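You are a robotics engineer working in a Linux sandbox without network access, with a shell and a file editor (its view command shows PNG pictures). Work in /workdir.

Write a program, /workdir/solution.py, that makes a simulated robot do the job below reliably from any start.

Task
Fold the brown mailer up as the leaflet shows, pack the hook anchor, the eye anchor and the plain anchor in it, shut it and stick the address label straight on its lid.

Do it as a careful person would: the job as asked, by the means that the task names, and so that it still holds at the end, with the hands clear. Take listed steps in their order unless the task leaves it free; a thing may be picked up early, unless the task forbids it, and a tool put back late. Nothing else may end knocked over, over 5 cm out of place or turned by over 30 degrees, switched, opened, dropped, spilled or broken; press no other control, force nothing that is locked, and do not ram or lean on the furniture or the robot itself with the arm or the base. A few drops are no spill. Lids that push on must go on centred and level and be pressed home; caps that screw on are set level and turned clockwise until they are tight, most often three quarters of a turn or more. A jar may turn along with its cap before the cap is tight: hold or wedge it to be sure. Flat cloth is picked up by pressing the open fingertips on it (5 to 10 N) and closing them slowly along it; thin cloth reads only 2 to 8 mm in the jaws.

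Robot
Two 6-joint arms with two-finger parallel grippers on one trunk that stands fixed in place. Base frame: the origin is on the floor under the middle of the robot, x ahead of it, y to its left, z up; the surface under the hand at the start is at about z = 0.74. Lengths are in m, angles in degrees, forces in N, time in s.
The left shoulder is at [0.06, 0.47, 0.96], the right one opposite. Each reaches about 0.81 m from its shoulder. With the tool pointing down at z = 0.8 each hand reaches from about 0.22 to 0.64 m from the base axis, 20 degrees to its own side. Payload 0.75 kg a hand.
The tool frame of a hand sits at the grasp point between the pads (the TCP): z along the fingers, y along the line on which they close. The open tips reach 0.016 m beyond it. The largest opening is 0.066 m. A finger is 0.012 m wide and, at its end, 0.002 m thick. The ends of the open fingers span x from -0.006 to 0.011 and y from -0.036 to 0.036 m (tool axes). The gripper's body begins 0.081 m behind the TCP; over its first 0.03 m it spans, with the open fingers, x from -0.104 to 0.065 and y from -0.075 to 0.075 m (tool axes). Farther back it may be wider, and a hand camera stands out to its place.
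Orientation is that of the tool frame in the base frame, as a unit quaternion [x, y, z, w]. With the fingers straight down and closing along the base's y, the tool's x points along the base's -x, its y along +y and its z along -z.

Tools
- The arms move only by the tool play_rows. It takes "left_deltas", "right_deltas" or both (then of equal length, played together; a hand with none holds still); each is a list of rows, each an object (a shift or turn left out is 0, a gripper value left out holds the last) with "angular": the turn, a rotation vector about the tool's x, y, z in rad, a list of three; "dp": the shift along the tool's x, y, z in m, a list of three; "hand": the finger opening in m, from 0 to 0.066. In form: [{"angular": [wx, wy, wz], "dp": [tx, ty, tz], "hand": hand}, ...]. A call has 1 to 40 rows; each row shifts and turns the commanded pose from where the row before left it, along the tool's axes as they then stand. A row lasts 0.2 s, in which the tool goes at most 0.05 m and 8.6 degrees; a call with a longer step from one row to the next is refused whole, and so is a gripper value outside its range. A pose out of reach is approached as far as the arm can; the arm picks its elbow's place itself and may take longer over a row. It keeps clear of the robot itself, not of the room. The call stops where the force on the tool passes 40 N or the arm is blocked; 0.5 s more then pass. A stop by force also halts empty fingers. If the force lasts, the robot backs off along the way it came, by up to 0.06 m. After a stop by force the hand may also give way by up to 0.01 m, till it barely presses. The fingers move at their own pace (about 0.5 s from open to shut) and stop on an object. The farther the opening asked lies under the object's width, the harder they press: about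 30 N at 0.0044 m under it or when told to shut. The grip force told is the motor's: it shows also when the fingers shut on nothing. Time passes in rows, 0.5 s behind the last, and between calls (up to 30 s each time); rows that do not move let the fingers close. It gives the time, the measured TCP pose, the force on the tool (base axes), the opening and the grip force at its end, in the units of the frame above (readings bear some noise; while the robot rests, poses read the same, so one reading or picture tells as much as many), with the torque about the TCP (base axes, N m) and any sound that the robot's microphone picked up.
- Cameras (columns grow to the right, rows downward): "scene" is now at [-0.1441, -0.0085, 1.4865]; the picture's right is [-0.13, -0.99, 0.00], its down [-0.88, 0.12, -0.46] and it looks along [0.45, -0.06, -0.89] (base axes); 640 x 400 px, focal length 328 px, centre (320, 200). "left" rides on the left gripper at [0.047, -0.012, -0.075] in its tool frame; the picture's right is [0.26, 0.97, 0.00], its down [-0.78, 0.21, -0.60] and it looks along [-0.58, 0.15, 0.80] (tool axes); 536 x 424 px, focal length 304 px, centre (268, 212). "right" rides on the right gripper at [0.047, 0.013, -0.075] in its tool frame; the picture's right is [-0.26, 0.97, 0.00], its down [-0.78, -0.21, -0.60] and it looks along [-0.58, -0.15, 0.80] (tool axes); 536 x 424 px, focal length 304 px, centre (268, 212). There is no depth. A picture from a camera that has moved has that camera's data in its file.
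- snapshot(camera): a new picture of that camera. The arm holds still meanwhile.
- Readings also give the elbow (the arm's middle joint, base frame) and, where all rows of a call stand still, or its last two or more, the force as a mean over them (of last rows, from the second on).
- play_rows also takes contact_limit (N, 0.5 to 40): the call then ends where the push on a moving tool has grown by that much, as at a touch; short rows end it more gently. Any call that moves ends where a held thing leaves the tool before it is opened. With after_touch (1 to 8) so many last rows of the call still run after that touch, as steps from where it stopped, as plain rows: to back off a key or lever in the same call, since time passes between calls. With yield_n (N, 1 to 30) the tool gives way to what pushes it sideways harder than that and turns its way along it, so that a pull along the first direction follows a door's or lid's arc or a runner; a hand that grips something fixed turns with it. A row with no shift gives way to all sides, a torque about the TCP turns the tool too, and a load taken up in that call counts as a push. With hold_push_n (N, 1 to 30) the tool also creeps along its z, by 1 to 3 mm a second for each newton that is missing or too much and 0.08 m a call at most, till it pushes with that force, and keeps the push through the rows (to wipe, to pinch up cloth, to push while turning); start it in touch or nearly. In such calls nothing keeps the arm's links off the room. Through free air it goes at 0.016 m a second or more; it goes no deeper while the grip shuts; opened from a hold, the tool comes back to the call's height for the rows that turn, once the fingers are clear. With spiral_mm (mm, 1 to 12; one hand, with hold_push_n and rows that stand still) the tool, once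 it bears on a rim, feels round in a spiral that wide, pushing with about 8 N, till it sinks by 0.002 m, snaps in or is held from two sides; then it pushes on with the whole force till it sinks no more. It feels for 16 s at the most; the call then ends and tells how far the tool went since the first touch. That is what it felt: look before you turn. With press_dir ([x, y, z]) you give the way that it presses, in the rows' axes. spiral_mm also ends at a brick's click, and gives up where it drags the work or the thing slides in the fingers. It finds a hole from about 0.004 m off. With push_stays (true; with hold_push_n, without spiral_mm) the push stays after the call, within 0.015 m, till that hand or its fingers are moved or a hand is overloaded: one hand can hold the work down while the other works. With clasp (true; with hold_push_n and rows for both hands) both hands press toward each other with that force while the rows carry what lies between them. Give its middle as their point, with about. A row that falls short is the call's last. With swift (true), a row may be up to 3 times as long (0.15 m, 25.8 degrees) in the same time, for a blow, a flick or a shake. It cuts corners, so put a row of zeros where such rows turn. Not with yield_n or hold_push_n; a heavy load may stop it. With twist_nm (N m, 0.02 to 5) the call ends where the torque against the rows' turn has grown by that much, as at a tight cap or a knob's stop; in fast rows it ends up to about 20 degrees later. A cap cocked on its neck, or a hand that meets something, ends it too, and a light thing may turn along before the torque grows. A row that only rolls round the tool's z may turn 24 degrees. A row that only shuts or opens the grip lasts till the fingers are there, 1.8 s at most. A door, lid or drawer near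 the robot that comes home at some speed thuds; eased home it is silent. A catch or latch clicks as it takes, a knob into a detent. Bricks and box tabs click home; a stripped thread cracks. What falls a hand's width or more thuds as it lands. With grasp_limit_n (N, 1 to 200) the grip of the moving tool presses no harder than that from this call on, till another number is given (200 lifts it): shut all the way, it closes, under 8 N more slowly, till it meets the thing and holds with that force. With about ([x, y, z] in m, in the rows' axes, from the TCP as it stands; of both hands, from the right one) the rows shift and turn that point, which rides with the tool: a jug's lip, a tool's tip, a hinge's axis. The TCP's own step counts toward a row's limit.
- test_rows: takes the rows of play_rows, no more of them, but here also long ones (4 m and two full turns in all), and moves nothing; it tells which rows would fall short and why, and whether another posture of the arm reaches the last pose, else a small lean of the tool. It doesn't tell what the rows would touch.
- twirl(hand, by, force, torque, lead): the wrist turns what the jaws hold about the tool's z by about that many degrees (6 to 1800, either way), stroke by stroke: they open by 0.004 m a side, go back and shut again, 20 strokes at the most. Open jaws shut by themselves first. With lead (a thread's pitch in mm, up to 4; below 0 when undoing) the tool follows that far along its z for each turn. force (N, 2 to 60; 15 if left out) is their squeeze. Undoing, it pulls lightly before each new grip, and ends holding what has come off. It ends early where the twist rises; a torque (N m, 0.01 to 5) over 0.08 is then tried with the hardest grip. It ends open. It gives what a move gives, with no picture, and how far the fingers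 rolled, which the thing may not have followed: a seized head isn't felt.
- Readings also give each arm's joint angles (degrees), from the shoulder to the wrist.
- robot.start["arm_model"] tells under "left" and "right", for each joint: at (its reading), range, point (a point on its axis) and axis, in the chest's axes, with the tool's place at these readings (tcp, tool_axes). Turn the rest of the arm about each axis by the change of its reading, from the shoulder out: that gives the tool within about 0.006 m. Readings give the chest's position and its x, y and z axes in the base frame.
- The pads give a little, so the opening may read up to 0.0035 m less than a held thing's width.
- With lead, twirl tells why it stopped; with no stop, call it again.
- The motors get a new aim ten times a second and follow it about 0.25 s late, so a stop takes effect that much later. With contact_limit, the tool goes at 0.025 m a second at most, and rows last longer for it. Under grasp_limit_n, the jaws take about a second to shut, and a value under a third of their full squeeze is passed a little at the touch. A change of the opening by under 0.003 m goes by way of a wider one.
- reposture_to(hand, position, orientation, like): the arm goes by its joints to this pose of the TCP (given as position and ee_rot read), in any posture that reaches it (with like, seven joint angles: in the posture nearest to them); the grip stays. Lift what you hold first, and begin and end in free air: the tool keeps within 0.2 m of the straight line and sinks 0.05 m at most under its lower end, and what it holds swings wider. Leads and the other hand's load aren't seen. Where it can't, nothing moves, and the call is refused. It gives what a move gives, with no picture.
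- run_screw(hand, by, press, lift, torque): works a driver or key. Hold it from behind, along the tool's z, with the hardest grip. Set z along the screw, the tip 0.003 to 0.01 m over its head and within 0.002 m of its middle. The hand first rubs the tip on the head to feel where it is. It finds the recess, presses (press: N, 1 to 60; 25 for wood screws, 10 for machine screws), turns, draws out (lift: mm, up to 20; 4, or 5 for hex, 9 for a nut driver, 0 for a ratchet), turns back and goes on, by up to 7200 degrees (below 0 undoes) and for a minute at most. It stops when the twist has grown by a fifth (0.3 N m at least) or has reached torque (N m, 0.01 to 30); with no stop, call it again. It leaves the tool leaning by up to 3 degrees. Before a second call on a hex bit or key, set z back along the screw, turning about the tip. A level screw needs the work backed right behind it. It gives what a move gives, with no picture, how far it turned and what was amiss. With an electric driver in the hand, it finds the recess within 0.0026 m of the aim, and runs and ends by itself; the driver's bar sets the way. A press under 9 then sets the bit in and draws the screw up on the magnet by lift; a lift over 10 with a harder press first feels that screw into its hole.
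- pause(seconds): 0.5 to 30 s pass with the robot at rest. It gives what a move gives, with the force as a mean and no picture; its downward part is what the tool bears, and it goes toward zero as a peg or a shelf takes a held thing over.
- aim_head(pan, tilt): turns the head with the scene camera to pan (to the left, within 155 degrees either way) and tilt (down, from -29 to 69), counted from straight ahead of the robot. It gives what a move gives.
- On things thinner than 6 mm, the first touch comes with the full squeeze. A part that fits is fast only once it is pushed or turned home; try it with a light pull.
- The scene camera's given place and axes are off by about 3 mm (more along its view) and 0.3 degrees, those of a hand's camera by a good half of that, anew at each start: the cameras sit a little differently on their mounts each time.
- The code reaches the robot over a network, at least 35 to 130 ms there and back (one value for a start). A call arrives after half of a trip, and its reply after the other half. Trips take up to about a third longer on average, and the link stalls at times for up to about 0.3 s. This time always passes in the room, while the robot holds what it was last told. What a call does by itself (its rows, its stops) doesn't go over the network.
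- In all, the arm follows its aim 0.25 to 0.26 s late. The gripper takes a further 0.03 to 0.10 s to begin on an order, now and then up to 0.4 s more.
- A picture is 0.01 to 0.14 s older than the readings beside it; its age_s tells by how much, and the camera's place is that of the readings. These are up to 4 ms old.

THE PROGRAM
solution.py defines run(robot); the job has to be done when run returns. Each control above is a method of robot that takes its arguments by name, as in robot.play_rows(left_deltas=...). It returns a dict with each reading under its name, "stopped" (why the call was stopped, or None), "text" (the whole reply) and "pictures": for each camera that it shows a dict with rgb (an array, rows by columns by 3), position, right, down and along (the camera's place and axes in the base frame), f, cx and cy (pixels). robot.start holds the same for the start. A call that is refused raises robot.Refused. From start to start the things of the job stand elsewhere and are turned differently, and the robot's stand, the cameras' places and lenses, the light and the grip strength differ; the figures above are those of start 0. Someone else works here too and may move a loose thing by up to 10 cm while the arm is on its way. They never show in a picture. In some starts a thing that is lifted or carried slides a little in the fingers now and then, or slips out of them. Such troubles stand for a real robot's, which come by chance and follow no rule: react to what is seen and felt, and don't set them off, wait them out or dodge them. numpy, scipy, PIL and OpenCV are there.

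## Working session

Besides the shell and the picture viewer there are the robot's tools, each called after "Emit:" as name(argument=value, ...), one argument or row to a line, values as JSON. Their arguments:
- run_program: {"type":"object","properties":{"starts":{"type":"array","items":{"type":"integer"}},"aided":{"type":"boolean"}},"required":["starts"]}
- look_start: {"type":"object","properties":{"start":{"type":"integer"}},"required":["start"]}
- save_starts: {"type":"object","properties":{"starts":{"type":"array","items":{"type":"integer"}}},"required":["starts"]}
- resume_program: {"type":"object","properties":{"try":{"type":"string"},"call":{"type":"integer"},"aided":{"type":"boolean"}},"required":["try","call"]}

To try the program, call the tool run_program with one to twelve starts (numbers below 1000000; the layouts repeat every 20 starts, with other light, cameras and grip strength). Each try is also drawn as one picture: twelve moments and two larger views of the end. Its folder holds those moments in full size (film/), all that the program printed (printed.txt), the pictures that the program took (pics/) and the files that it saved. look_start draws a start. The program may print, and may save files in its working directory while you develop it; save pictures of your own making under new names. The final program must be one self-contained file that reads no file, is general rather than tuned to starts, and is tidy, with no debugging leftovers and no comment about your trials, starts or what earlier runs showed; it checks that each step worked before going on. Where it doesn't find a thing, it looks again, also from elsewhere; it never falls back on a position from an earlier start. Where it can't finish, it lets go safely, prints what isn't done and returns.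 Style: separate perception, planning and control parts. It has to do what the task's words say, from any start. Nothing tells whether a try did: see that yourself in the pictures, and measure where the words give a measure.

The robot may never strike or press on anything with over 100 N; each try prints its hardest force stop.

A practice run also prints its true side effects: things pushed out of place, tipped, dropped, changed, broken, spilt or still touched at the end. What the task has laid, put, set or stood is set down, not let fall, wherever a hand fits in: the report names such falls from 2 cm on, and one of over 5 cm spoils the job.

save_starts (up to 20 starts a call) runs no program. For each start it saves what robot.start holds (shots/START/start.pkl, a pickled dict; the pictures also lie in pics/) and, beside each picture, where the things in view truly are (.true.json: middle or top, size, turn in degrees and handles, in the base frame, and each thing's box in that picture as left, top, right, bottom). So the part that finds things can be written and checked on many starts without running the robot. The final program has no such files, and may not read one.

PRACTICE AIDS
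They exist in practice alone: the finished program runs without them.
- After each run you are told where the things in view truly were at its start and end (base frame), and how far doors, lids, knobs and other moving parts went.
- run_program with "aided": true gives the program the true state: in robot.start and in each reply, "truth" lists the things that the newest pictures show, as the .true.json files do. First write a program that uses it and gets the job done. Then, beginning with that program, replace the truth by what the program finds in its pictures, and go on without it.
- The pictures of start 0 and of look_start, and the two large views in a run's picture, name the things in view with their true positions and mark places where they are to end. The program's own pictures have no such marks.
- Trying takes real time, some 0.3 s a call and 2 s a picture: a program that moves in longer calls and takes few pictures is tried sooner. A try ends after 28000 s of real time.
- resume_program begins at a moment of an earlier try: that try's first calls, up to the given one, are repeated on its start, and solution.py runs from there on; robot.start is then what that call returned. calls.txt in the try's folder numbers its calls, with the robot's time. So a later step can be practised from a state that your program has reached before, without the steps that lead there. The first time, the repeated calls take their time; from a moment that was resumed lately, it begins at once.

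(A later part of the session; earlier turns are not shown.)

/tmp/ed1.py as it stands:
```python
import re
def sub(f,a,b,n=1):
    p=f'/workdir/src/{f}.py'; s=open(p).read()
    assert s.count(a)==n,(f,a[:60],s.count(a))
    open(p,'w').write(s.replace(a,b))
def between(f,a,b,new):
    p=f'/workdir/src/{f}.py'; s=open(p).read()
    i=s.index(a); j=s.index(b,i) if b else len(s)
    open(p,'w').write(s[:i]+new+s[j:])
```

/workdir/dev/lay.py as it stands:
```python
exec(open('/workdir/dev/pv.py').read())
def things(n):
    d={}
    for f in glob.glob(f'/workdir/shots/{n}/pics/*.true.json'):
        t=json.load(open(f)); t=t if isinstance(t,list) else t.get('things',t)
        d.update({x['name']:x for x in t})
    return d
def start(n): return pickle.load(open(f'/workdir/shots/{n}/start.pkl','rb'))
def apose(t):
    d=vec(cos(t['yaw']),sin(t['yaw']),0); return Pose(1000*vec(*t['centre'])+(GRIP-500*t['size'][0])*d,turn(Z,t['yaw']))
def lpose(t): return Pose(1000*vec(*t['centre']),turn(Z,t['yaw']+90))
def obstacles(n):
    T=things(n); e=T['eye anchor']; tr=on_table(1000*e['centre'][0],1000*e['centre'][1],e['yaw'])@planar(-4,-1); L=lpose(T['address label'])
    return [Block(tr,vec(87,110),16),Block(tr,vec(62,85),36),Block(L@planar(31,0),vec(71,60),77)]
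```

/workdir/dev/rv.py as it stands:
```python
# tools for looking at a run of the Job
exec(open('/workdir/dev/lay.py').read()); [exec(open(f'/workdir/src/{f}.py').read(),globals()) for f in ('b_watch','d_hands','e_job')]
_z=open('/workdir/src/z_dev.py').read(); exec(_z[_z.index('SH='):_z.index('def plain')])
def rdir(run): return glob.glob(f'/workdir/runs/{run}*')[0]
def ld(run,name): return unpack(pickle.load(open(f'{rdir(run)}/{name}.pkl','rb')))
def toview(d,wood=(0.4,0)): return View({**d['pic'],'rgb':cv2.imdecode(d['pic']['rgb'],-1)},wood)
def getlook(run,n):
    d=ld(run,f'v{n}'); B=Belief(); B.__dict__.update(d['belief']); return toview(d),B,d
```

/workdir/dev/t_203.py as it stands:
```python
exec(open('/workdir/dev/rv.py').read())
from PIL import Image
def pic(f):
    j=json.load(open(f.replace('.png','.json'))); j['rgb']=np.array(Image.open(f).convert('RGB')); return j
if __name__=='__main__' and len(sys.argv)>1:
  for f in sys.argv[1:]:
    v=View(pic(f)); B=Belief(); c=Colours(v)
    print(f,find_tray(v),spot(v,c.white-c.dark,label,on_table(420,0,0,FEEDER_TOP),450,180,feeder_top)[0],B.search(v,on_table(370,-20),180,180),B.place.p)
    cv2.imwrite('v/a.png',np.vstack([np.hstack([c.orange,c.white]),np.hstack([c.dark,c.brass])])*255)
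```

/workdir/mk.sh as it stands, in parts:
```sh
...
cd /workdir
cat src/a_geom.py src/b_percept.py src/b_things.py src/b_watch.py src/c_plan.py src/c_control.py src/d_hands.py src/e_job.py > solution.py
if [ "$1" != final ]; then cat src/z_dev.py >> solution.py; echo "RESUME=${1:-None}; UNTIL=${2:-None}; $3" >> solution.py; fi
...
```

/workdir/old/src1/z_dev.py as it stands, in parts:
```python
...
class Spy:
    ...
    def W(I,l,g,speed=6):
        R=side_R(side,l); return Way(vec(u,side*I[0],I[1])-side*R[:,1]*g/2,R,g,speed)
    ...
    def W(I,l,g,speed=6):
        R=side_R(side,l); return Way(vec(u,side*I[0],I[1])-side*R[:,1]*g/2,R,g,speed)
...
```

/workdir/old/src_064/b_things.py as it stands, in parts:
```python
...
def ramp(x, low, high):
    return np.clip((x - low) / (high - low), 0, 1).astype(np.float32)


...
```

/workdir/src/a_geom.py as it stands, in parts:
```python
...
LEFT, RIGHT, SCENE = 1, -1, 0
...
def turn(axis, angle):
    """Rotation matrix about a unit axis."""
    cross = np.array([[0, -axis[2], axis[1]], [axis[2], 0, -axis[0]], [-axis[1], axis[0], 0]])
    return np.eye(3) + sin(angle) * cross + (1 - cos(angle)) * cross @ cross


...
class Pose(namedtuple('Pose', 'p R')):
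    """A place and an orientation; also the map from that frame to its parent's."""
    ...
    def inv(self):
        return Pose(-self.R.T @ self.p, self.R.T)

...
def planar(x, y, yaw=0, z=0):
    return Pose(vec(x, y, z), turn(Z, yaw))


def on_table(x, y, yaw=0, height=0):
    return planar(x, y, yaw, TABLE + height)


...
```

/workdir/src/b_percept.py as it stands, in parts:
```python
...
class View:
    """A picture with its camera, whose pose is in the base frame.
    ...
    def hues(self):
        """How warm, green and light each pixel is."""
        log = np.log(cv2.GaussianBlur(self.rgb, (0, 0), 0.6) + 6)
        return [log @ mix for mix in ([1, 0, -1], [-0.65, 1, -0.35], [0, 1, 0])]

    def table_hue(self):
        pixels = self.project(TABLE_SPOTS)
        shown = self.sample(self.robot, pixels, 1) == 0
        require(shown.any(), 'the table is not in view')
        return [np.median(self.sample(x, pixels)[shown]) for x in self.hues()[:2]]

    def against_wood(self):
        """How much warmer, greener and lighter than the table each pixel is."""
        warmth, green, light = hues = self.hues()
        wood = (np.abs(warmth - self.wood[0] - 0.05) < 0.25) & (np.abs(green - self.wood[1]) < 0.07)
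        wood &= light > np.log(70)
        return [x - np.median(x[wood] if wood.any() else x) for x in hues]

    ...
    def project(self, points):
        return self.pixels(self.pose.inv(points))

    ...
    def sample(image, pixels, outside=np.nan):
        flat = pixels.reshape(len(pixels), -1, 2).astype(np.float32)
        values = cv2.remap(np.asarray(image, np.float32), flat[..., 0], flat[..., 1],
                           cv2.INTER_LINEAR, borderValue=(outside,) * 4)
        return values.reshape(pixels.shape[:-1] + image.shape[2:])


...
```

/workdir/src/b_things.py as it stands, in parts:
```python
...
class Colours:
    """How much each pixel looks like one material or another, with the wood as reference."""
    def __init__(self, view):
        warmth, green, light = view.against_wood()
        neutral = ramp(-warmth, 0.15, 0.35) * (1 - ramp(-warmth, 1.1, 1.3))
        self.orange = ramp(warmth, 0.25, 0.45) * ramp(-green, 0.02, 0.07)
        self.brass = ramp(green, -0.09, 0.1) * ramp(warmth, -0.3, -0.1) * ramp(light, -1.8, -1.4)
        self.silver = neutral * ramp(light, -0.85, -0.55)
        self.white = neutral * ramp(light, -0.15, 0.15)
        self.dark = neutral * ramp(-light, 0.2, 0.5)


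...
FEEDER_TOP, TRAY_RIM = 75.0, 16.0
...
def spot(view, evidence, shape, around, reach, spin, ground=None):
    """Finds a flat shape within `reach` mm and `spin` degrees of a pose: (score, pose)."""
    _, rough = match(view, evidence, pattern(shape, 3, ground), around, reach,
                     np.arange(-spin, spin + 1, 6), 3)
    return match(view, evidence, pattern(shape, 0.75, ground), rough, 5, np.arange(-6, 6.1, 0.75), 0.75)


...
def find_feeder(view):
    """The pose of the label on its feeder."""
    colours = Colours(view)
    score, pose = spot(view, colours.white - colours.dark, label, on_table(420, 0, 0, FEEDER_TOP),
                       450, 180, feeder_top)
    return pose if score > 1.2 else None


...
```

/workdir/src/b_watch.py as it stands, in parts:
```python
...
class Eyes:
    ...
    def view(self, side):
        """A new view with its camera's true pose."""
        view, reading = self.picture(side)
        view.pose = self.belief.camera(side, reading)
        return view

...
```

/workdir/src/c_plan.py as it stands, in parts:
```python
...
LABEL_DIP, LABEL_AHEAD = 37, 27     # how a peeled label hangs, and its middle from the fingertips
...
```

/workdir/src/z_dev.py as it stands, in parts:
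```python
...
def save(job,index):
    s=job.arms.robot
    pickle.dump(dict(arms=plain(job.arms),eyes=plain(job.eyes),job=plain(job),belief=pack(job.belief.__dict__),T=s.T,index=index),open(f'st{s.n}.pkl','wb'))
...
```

```bash
cd /workdir; ls runs/069_start200/pics | grep scene.png | tail -6 | tr '\n' ' '; ls runs/069_start214/pics | grep -E 'left.png|scene.png' | tail -12 | tr '\n' ' '; cat mont.py; cat > dev/t_fe.py <<'E'
exec(open('/workdir/dev/rv.py').read())
from PIL import Image
ims=[]
for s,n in ((200,380),(406,396),(214,397),(401,385)):
    d=ld(f'069_start{s}',f'v{n}'); im=cv2.imdecode(d['pic']['rgb'],-1); ims.append(im)
a=np.vstack([np.hstack(ims[:2]),np.hstack(ims[2:])])
Image.fromarray(a).save('/workdir/v/a.png')
ims=[]
for s,n in ((214,402),(401,390),(401,397),(401,426)):
    d=ld(f'069_start{s}',f'f{n}'); im=cv2.imdecode(d['pic']['rgb'],-1); ims.append(im)
a=np.vstack([np.hstack(ims[:2]),np.hstack(ims[2:])])
Image.fromarray(a).save('/workdir/v/b.png')
E
OMP_NUM_THREADS=1 python3 dev/t_fe.py
```

```text
385_scene.png 395_scene.png 419_scene.png 426_scene.png 433_scene.png 440_scene.png 407_left.png 412_left.png 415_scene.png 417_left.png 435_scene.png 440_left.png 449_scene.png 454_left.png 463_scene.png 468_left.png 477_scene.png 482_left.png import sys
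from PIL import Image
def mont(files,out,cols=2,scale=1.0,crop=None):
    ims=[Image.open(f).convert('RGB') for f in files]
    if crop: ims=[i.crop(crop) for i in ims]
    ims=[i.resize((int(i.width*scale),int(i.height*scale)),Image.LANCZOS) for i in ims]
    w=max(i.width for i in ims);h=max(i.height for i in ims)
    rows=(len(ims)+cols-1)//cols
    M=Image.new('RGB',(w*cols,h*rows))
    for k,i in enumerate(ims): M.paste(i,((k%cols)*w,(k//cols)*h))
    M.save(out)
if __name__=='__main__':
    mont(sys.argv[4:],sys.argv[1],int(sys.argv[2]),float(sys.argv[3]))
```

View /workdir/v/a.png

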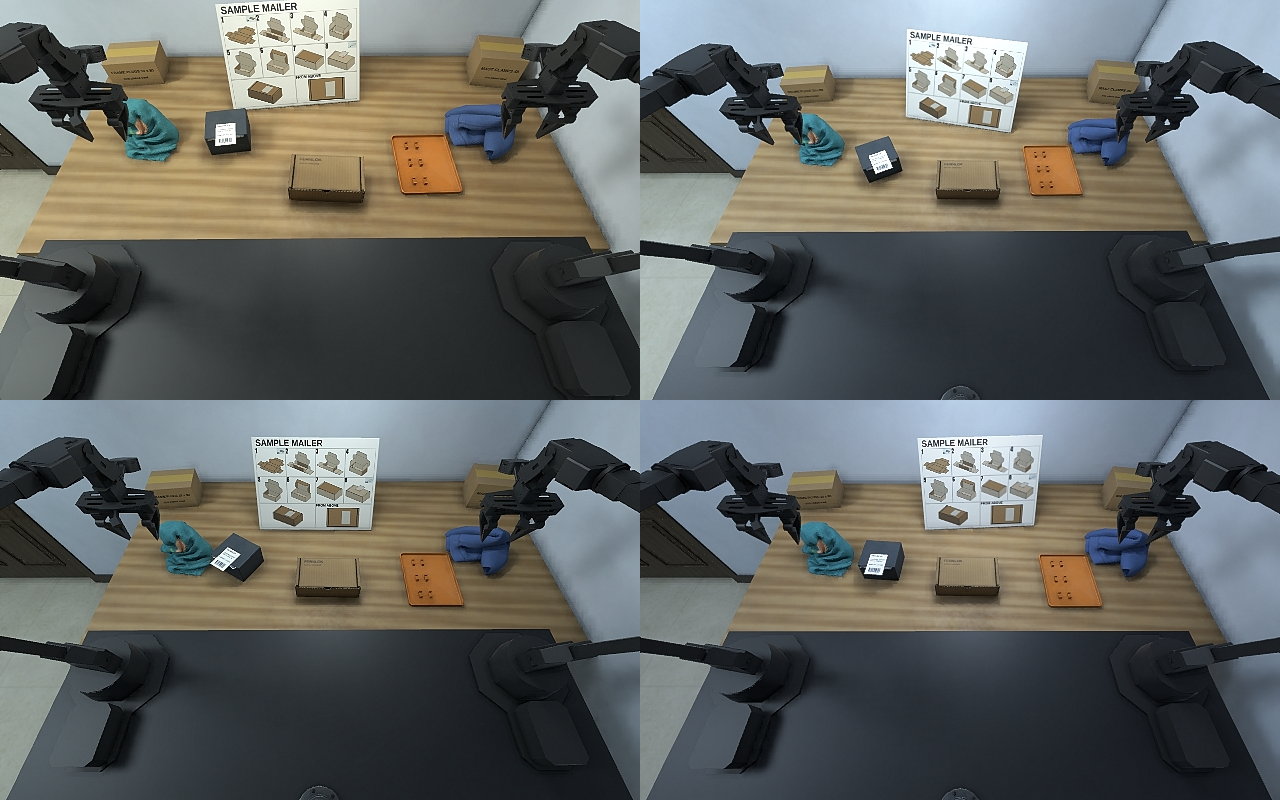

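View /workdir/v/b.png

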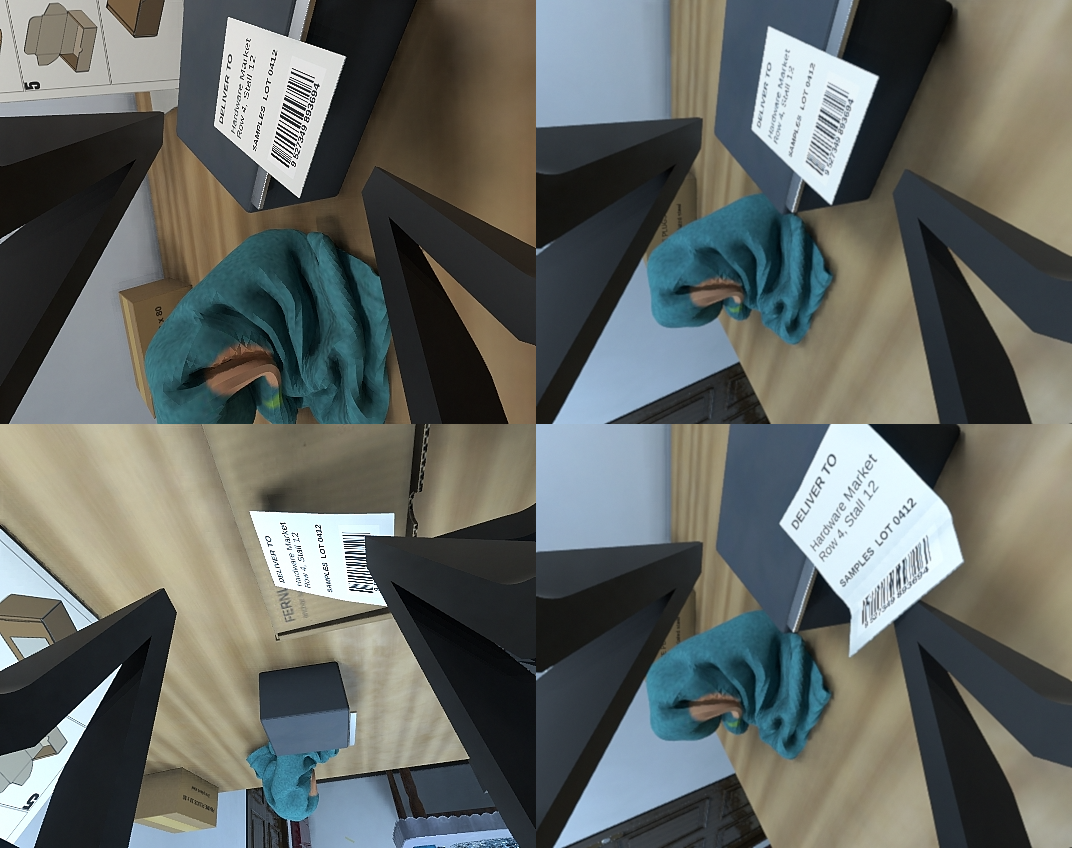

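```bash
cd /workdir; cat > dev/t_fe2.py <<'E'
exec(open('/workdir/dev/rv.py').read())
from PIL import Image
np.set_printoptions(precision=2,suppress=True,linewidth=200)
def wood_of(run):
    st=sorted(int(f.split('st')[-1][:-4]) for f in glob.glob(rdir(run)+'/st*.pkl'))
    return ld(run,f'st{st[-1]}')['eyes']['wood']
rows=[]
for s,n,k,side in ((200,380,'v',0),(406,396,'v',0),(214,402,'f',1),(401,397,'f',-1)):
    run=f'069_start{s}'; d=ld(run,f'{k}{n}'); W=wood_of(run); v=toview(d,W[side]); C=Colours(v)
    print(s,W[side],[float(x[0,0]-y[0,0]) for x,y in zip(v.hues(),v.against_wood())])
    if k=='f':
        v.pose=d['pose']; a=d['args']; print([spot(v,C.white,label,p,a[1],a[2]) for p in a[0]][0][0], a[0][0].p)
    else:
        print(spot(v,C.white-C.dark,label,on_table(420,0,0,FEEDER_TOP),450,180,feeder_top)[0])
    im=np.hstack([v.rgb,np.dstack([C.white*255,C.dark*255,C.dark*0])]).astype(np.uint8)
    if k=='v': im=np.hstack([cv2.resize(x[80:220,130:310],(536,424),interpolation=cv2.INTER_NEAREST) for x in (im[:,:640],im[:,640:])])
    rows.append(im)
a=np.vstack([np.hstack(rows[:2]),np.hstack(rows[2:])])
Image.fromarray(a).resize((1500,594)).save('/workdir/v/a.png')
E
OMP_NUM_THREADS=1 python3 dev/t_fe2.py
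```

```text
200 [np.float32(0.47628644), np.float32(0.022167414)] [0.49529361724853516, 0.019884443283081026, 4.937784194946289]
1.3939534425735474
406 [np.float32(0.31992662), np.float32(0.01924647)] [0.35144758224487305, 0.017075252532958912, 4.938582897186279]
1.364847183227539
214 [np.float32(nan), np.float32(nan)] [0.013664960861206055, 0.0064580917358398, 4.395143032073975]
0.015727804973721504 [431.99 297.22 815.  ]
401 [np.float32(0.2140753), np.float32(0.03478174)] [0.22037839889526367, 0.029783606529235906, 5.0651326179504395]
0.3005668818950653 [399.66 -38.91 839.35]
```

View /workdir/v/a.png

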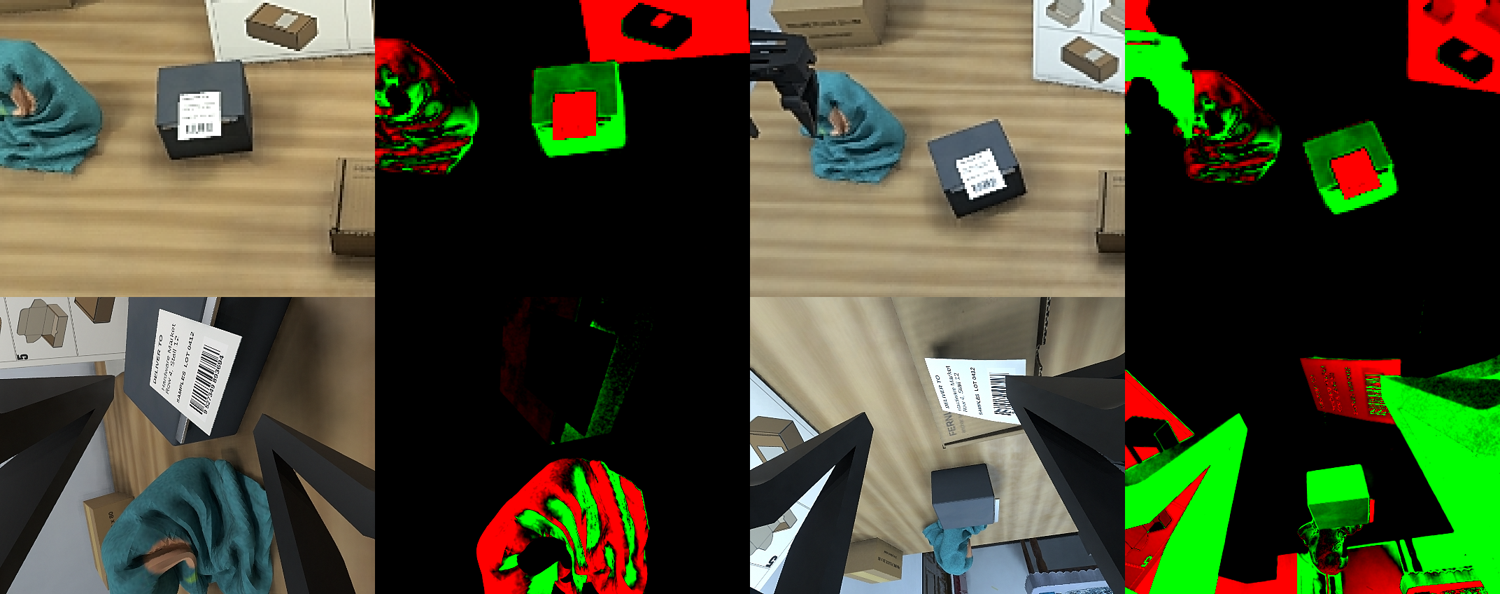

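```bash
cd /workdir; grep -hE "work stick_label|find_label" runs/069_start{203,405,412}/printed.txt | cut -c1-150; cat dev/t_col2.py; ls runs | wc -l; for r in $(ls runs | cut -c1-3 | sort -u | tail -16); do echo -n "$r:$(ls runs/${r}_*/f*.pkl 2>/dev/null | wc -l) "; done
```

```text
432 find_label 0.00 [380. 291. 815.] err(-3.5,-1.0,0.0,0.8)
434   work stick_label:2473 l(-25,-1,6) e(4.0,-0.7,6.3) F(-10,5,11) w0.0 box(40,-316,9) tilt0
439 find_label 0.00 [441. -33. 840.] err(1.0,3.4,-3.0,-0.6)
442   work stick_label:2479 l(-30,-23,68) e(0.7,1.1,0.7) F(-0,10,3) w0.0
445   work stick_label:2482 r(8,-25,66) e(5.8,-5.3,6.3) F(3,4,16) w0.0
450 find_label 0.00 [427. -45. 800.] err(-1.6,1.7,0.6,0.4)
457 find_label 0.00 [426. -45. 800.] err(-2.8,1.2,0.6,0.6)
476 find_label 0.00 [422. -47. 800.] err(-3.0,-0.7,0.6,0.7)
406 find_label 0.00 [384. 307. 815.] err(1.1,3.0,0.0,0.7)
408   work stick_label:2473 l(-27,-1,5) e(2.1,-1.1,5.1) F(-11,3,11) w2.2
413 find_label 0.00 [400. -35. 843.] err(0.7,1.4,0.3,1.3)
416   work stick_label:2479 l(-29,-20,68) e(0.3,0.2,1.5) F(-0,4,4) w0.3
419   work stick_label:2482 r(12,-23,66) e(9.6,-3.4,6.9) F(0,0,14) w0.2
424 find_label 0.00 [385. -38. 802.] err(-1.9,2.1,2.9,-0.3)
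431 find_label 0.00 [385. -42. 802.] err(-1.5,-2.0,3.0,0.3)
448 find_label 0.00 [379. -43. 802.] err(-2.0,-3.4,3.0,0.3)
372 find_label 0.00 [512. 292. 815.] err(-0.4,1.7,0.0,-0.0)
374   work stick_label:2473 l(-23,-1,8) e(6.1,-1.2,8.1) F(-12,2,15) w0.1
379 find_label 0.00 [390. -39. 842.] err(-1.0,1.2,-1.8,1.9)
382   work stick_label:2479 l(-27,-18,65) e(0.5,1.8,-2.4) F(-2,9,4) w0.1
385   work stick_label:2482 r(9,-24,65) e(7.4,-3.6,5.3) F(1,2,14) w0.2
390 find_label 0.00 [383. -42. 801.] err(-2.6,-0.0,1.9,0.9)
397 find_label 0.00 [383. -44. 801.] err(-2.8,-1.9,1.9,1.1)
414 find_label 0.00 [383. -44. 801.] err(-2.2,-2.7,1.8,1.2)
exec(open('/workdir/dev/t_203.py').read().split("if __name__")[0])
New=Colours; s=open('/workdir/old/src_064/b_things.py').read(); exec(s[s.index('class Colours'):s.index('def block')]); Old=Colours
def both(f):
    out=[]
    for C in (Old,New): globals()['Colours']=C; out.append(f())
    return out
np.set_printoptions(precision=2)
if sys.argv[1]=='runs':
  res={}
  for d_ in sorted(glob.glob('/workdir/runs/064*')):
    run=d_.split('/')[-1]; W={}
    for n in sorted(int(f.split('/')[-1][1:-4]) for f in glob.glob(d_+'/v[0-9]*.pkl'))[:12]:
        d=ld(run,f'v{n}'); side=0 if d['kind']=='search' else d['args'][0]
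        if side not in W: W[side]=toview(d,None).wood
    print(run,np.array(list(W.values())).ravel())
    for f in sorted(glob.glob(d_+'/f[0-9]*.pkl')):
        d=ld(run,f.split('/')[-1][:-4]); v=toview(d); v.pose=d['pose']; a=list(d['args']); hand=v.rgb.shape[1]!=640
        v.wood=W[0 if not hand else LEFT if (d['kind']=='find_label' and a[1]==30) else RIGHT]
        if hand: v.cover_fingers(nominal_mount(RIGHT if not (d['kind']=='find_label' and a[1]==30) else LEFT),66)
        if d['kind']=='find_anchor':
            a[0]=next(x for x in ANCHORS if x.name==a[0][0]); r=both(lambda:find_anchor(v,*a)); key=(a[0].name,a[2])
        elif d['kind']=='find_label':
            r=both(lambda:spot(v,Colours(v).white,label,a[0][0],*a[1:])); key=('label',a[1])
        else: continue
        e=r[0][1].inv@r[1][1]; res.setdefault(key,[]).append([r[0][0],r[1][0],np.linalg.norm(e.p),abs(e.yaw),*v.against_wood()[2][:1,0]*0])
  for k,x in sorted(res.items()): x=np.array(x); print(k,len(x),'min',x.min(0)[:2],'med',np.median(x,0)[:4],'max',x.max(0)[:4])
else:
  for n in [336,310,318,316,203,*range(300,310),*range(320,330)]:
    s=start(n); v=View(s['pictures']['scene']); T=things(n)
    def f():
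        c=Colours(v); t=find_tray(v); o=[spot(v,c.white-c.dark,label,on_table(420,0,0,FEEDER_TOP),450,180,feeder_top)[0]]
        if t: o+=[*np.sort(t.half),*[find_anchor(v,a,t.pose@planar(0,0,0,TRAY_RIM),100)[0] for a in ANCHORS]]
        return np.array(o)
    print(n,*both(f),flush=True)
129
052:0 053:0 054:0 055:0 056:0 057:0 058:0 059:0 060:0 061:0 062:0 063:83 064:142 065:0 068:0 069:120 
```

```bash
cd /workdir; cp -r src old/src_069; python3 - <<'E'
exec(open('/tmp/ed1.py').read())
sub('b_percept',"np.median(self.sample(x, pixels)[shown])","np.nanmedian(self.sample(x, pixels)[shown])")
sub('b_things',"""        self.white = neutral * ramp(light, -0.15, 0.15)
        self.dark = neutral * ramp(-light, 0.2, 0.5)
""","""        glare = ramp(view.rgb[..., 2], 215, 245)
        self.white = np.maximum(neutral * ramp(light, -0.15, 0.15), glare)
        self.dark = neutral * ramp(-light, 0.05, 0.25)
""")
sub('b_things','''    """The pose of the label on its feeder."""''','''    """The pose of the label on its feeder, which faces the robot."""''')
sub('b_things',"450, 180, feeder_top)","450, 84, feeder_top)")
E
cat > dev/t_col3.py <<'E'
exec(open('/workdir/dev/rv.py').read())
New=Colours; s=open('/workdir/old/src_069/b_things.py').read(); exec(s[s.index('class Colours'):s.index('def block')]); Old=Colours
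def both(f):
    out=[]
    for C in (Old,New): globals()['Colours']=C; out.append(f())
    return out
np.set_printoptions(precision=2,suppress=True,linewidth=200)
res={}
for d_ in sorted(glob.glob('/workdir/runs/06[349]*')):
    run=d_.split('/')[-1]; W={}
    ns=sorted(int(f.split('/')[-1][1:-4]) for f in glob.glob(d_+'/v[0-9]*.pkl'))
    for n in ns[:12]:
        d=ld(run,f'v{n}'); side=0 if d['kind']=='search' else d['args'][0]
        if side not in W: W[side]=toview(d,None).wood
    if len(W)<3: continue
    o=run+' '+str(np.array(list(W.values())).ravel()[::2])
    for f in sorted(glob.glob(d_+'/f[0-9]*.pkl')):
        d=ld(run,f.split('/')[-1][:-4]); 
        if d['kind']!='find_label': continue
        a=list(d['args']); v=toview(d,W[LEFT if a[1]==30 else RIGHT]); v.pose=d['pose']
        r=both(lambda:spot(v,Colours(v).white,label,a[0][0],*a[1:])); e=r[0][1].inv@r[1][1]
        o+=f' |{a[1]} {r[0][0]:.2f}>{r[1][0]:.2f}'+(f' d{np.linalg.norm(e.p):.0f},{e.yaw:.0f}' if np.linalg.norm(e.p)>1.6 or abs(e.yaw)>1 else '')
    print(o[:260],flush=True)
E
cat > dev/t_col4.py <<'E'
exec(open('/workdir/dev/rv.py').read())
np.set_printoptions(precision=2,suppress=True,linewidth=200)
def test(v,L):
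    c=Colours(v); sc,p=spot(v,c.white-c.dark,label,on_table(420,0,0,FEEDER_TOP),450,84,feeder_top); e=L.inv@p
    return [sc,e.p[0],e.p[1],e.yaw]
R=[]
for n in [*range(20),*range(300,339)]:
    try: s=start(n)
    except Exception: continue
    R.append(test(View(s['pictures']['scene']),lpose(things(n)['address label'])))
R=np.array(R); print(len(R),R.min(0),np.median(R,0),R.max(0)); R=[]
for d_ in sorted(glob.glob('/workdir/runs/06[49]*')):
    run=d_.split('/')[-1]; W=None; L=lpose(things(int(run.split('start')[1])%20)['address label']); k=0;r=[]
    for n in sorted(int(f.split('/')[-1][1:-4]) for f in glob.glob(d_+'/v[0-9]*.pkl')):
        d=ld(run,f'v{n}')
        if d['kind']!='search': continue
        v=toview(d,W); W=v.wood; k+=1
        if k%3==0 and k<24: r.append(test(v,L))
    r=np.array(r)
    if len(r): print(run,r.min(0),r.max(0))
E
(OMP_NUM_THREADS=1 python3 dev/t_col3.py > /tmp/o1 2>&1 &  OMP_NUM_THREADS=1 python3 dev/t_col4.py > /tmp/o2 2>&1; wait); cat /tmp/o1 /tmp/o2
```

```text
063_start0 [0.47 0.35 0.39]
063_start13 [0.33 0.3  0.27]
063_start16 [0.4  0.27 0.41]
063_start18 [0.38 0.39 0.34]
063_start19 [0.52 0.5  0.42]
063_start2 [0.43 0.41 0.24]
063_start3 [0.31 0.34 0.25]
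063_start4 [0.4  0.37 0.46]
063_start5 [0.47 0.43 0.39]
063_start7 [0.54 0.42 0.35]
063_start8 [0.43 0.37 0.4 ]
063_start9 [0.45 0.21 0.34]
064_start101 [0.43 0.33 0.41] |30 0.86>0.91 |20 0.72>0.73 |60 0.86>0.87 |60 0.87>0.87 |60 0.86>0.86
064_start106 [0.33 0.29 0.33] |30 0.86>0.91 |20 0.79>0.79 |60 0.94>0.94 |60 0.94>0.94 |60 0.93>0.93
064_start110 [0.49 0.41 0.36] |30 0.90>0.90 |20 0.77>0.77 |60 0.91>0.91 |60 0.91>0.91 |60 0.91>0.91
064_start111 [0.4  0.38 0.32] |30 0.83>0.83 |20 0.77>0.77 |60 0.92>0.92 |60 0.91>0.91 |60 0.91>0.91
064_start112 [0.38 0.29 0.35]
064_start114 [0.38 0.41 0.47]
064_start115 [0.38 0.32 0.34] |30 0.94>0.94 |20 0.82>0.82 |60 0.90>0.90 |60 0.91>0.91 |60 0.90>0.90
064_start117 [0.38 0.35 0.39] |30 0.92>0.92 |20 0.67>0.67 |60 0.84>0.84 |60 0.83>0.83 |60 0.83>0.83
064_start120 [0.4  0.4  0.36]
064_start125 [0.36 0.32 0.33] |30 0.84>0.87 |20 0.80>0.80 |60 0.93>0.93 |60 0.94>0.94 |60 0.95>0.95
064_start136 [0.37 0.32 0.29]
064_start139 [0.41 0.41 0.32]
069_start200 [0.48 0.41 0.43]
069_start203 [0.77 0.47 0.45] |30 0.92>0.92 |20 0.75>0.75 |60 0.88>0.88 |60 0.87>0.87 |60 0.85>0.85
069_start213 [0.53 0.46 0.41]
069_start214 [0.37 0.39 0.41] |30 0.75>0.75 |30 0.75>0.75 |30 0.73>0.73 |30 0.74>0.74
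069_start218 [0.32 0.3  0.3 ]
069_start401 [0.31 0.23 0.21] |30 0.84>0.87 |20 0.30>0.43 d6,8 |30 0.07>0.07 |30 0.80>0.81 d1,-2 |20 0.00>0.00 |30 0.48>0.48
069_start405 [0.51 0.45 0.38] |30 0.78>0.78 |20 0.73>0.73 |60 0.84>0.84 |60 0.85>0.85 |60 0.87>0.87
069_start406 [0.32 0.3  0.36]
069_start410 [0.32 0.31 0.26]
069_start411 [0.3  0.34 0.38]
069_start412 [0.34 0.29 0.31] |30 0.81>0.81 |20 0.76>0.76 |60 0.93>0.93 |60 0.93>0.93 |60 0.94>0.94
069_start415 [0.36 0.24 0.38]
59 [  1.42  -9.08 -10.75  -3.75] [ 1.85  0.59  0.34 -1.  ] [ 1.89 12.04  6.52  7.5 ]
064_start101 [ 1.8  -4.55 -1.88 -1.  ] [ 1.85 -4.53 -1.88 -0.25]
064_start106 [ 1.74  2.71 -3.08  0.5 ] [ 1.8   4.22 -3.05  1.25]
064_start110 [ 1.8  -7.04 -0.07 -1.25] [ 1.82 -7.02  0.68 -1.25]
064_start111 [ 1.79 -3.95 -1.91 -1.25] [ 1.81 -3.2  -1.9  -1.25]
064_start112 [ 1.81  8.55 10.18 -1.5 ] [ 1.83  9.3  10.26 -1.5 ]
064_start114 [ 1.83 -2.33  1.69 -2.25] [ 1.85 -1.58  1.71 -1.5 ]
064_start115 [ 1.84 -2.49  0.88 -0.5 ] [ 1.87 -2.41  1.63 -0.5 ]
064_start117 [ 1.77  8.44 -4.62 -1.25] [ 1.84  9.19 -4.6   0.25]
064_start120 [ 1.81  3.75  2.25 -0.5 ] [ 1.84  3.75  2.25 -0.5 ]
064_start125 [ 1.85  5.87  1.54 -0.75] [1.87 6.62 1.56 0.  ]
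064_start136 [ 1.76  3.   -0.21 -0.25] [ 1.79  3.75 -0.21 -0.25]
064_start139 [ 1.75 -5.46 -1.38 -1.25] [ 1.83 -5.43 -0.54 -0.5 ]
069_start200 [ 1.82 -7.31  7.16 -1.25] [ 1.85 -7.3   7.9  -0.5 ]
069_start203 [1.88 5.5  3.5  0.  ] [1.89 5.5  3.5  0.  ]
069_start213 [ 1.8   0.81 -0.52 -4.5 ] [ 1.82  0.82 -0.52 -3.75]
069_start214 [ 1.84 -0.07  2.39 -2.25] [ 1.85 -0.06  2.4  -1.5 ]
069_start218 [ 1.8   4.75 -0.12  2.  ] [1.83 5.5  0.65 2.  ]
069_start401 [ 1.83  0.78  3.27 -0.25] [ 1.88  1.53  4.02 -0.25]
069_start405 [ 1.82 -2.37 -3.71 -1.5 ] [ 1.84 -1.62 -3.69 -0.75]
069_start406 [ 1.82 -4.66  2.35  0.5 ] [ 1.84 -3.91  2.37  1.25]
069_start410 [ 1.84 -1.58 -6.69 -2.  ] [ 1.88  3.65 -2.95 -1.25]
069_start411 [ 1.77  4.19 -0.99 -1.25] [ 1.8   4.94 -0.97 -1.25]
069_start412 [ 1.77  1.79 -1.81 -2.25] [ 1.8   2.54 -1.03 -2.25]
069_start415 [ 1.84  2.63 -4.57 -0.5 ] [ 1.86  2.64 -3.82 -0.5 ]
```

```bash
cd /workdir; cat > dev/t_lh.py <<'E'
exec(open('/workdir/dev/rv.py').read())
from PIL import Image
np.set_printoptions(precision=2,suppress=True,linewidth=200)
ims=[]
for run,n in (('069_start401',397),('069_start405',413),('069_start412',379),('069_start203',439)):
    st=sorted(int(f.split('st')[-1][:-4]) for f in glob.glob(rdir(run)+'/st*.pkl')); W=ld(run,f'st{st[-1]}')['eyes']['wood']
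    d=ld(run,f'f{n}'); v=toview(d,W[RIGHT]); v.pose=d['pose']; pl=d['args'][0][0]; tip=pl@planar(-LABEL_AHEAD,0); C=Colours(v)
    L=d['T']['address label']; print(run,'tip',tip.p,'dip',np.degrees(np.arcsin(-pl.R[2,0])),L)
    best=None
    for dip in range(0,71,10):
        R=turn(Z,pl.yaw)@turn(V,dip); P=Pose(tip.p,R)@planar(LABEL_AHEAD,0); s,p=spot(v,C.white,label,P,20,24); e=P.inv@p; print('   ',dip,round(s,2),e.p,round(e.yaw,1))
        if best is None or s>best[0]: best=s,p
    im=(v.rgb*0.6+C.white[...,None]*[100,0,0]).astype(np.uint8).copy()
    for P,c in ((pl,(0,255,0)),(best[1],(0,0,255))):
        cv2.polylines(im,[v.project(P(np.array([[-40,-27.5,0],[40,-27.5,0],[40,27.5,0],[-40,27.5,0]]))).astype(np.int32)],True,c)
    cv2.circle(im,tuple(v.project(tip.p).astype(int)),3,(255,255,0))
    ims.append(im[:300,136:])
Image.fromarray(np.vstack([np.hstack(ims[:2]),np.hstack(ims[2:])])).resize((1200,900)).save('/workdir/v/a.png')
E
OMP_NUM_THREADS=1 python3 dev/t_lh.py
```

```text
069_start401 tip [381.94 -38.78 859.72] dip 49.00000000000001 {'name': 'address label', 'centre': [0.414, -0.037, 0.843], 'size': [0.055, 0.08, 0.0], 'yaw': -89.0, 'tilt': 37, 'foot_top_z': [0.819, 0.867]}
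    0 0.57 [-3.29 -5.28  0.  ] -19.5
    10 0.6 [-2.57 -4.19  0.  ] -17.3
    20 0.65 [-0.19 -1.01  0.  ] -11.2
    30 0.69 [3.71 2.21 0.  ] -3.0
    40 0.63 [12.62  8.89  0.  ] 6.8
    50 0.42 [13.59 16.24  0.  ] 19.5
    60 0.44 [11.24 20.63  0.  ] 26.3
    70 0.39 [10.89 17.64  0.  ] 20.3
069_start405 tip [375.83 -35.78 861.16] dip 37.0 {'name': 'address label', 'centre': [0.399, -0.036, 0.843], 'size': [0.055, 0.08, 0.0], 'yaw': -89.0, 'tilt': 37, 'foot_top_z': [0.819, 0.868]}
    0 0.59 [ -4.88 -10.96   0.  ] -25.5
    10 0.62 [-4.68 -7.16 -0.  ] -18.8
    20 0.66 [-5.53 -2.43  0.  ] -6.0
    30 0.73 [ 0.75 -0.1   0.  ] -1.5
    40 0.69 [7.89 3.84 0.  ] 6.8
    50 0.54 [19.71 13.86  0.  ] 18.0
    60 0.47 [16.24 18.79  0.  ] 24.8
    70 0.47 [17.44 16.76 -0.  ] 18.8
069_start412 tip [367.16 -39.26 859.47] dip 37.0 {'name': 'address label', 'centre': [0.391, -0.04, 0.844], 'size': [0.055, 0.08, 0.0], 'yaw': -89.0, 'tilt': 37, 'foot_top_z': [0.819, 0.868]}
    0 0.63 [-4.96 -7.69  0.  ] -18.0
    10 0.65 [-4.69 -7.15 -0.  ] -18.0
    20 0.69 [-5.61 -3.18  0.  ] -6.0
    30 0.75 [-2.26 -0.76 -0.  ] -0.8
    40 0.7 [5.   2.06 0.  ] 3.8
    50 0.63 [20.35  7.82 -0.  ] 6.8
    60 0.47 [17.7  10.68  0.  ] 12.7
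    70 0.47 [18.14 14.52  0.  ] 17.2
069_start203 tip [417.32 -41.7  858.98] dip 37.0 {'name': 'address label', 'centre': [0.441, -0.037, 0.843], 'size': [0.055, 0.08, 0.0], 'yaw': -79.0, 'tilt': 37, 'foot_top_z': [0.819, 0.867]}
    0 0.65 [-6.41 -5.08  0.  ] -20.2
    10 0.69 [-5.76 -4.29  0.  ] -18.0
    20 0.73 [-3.4  -1.58  0.  ] -12.0
    30 0.78 [0.14 1.49 0.  ] -5.2
    40 0.7 [ 9.82  7.05 -0.  ] 5.2
    50 0.48 [ 9.13 13.21  0.  ] 17.3
    60 0.48 [ 8.5  17.74  0.  ] 25.5
    70 0.49 [ 4.85 14.19  0.  ] 19.5
```

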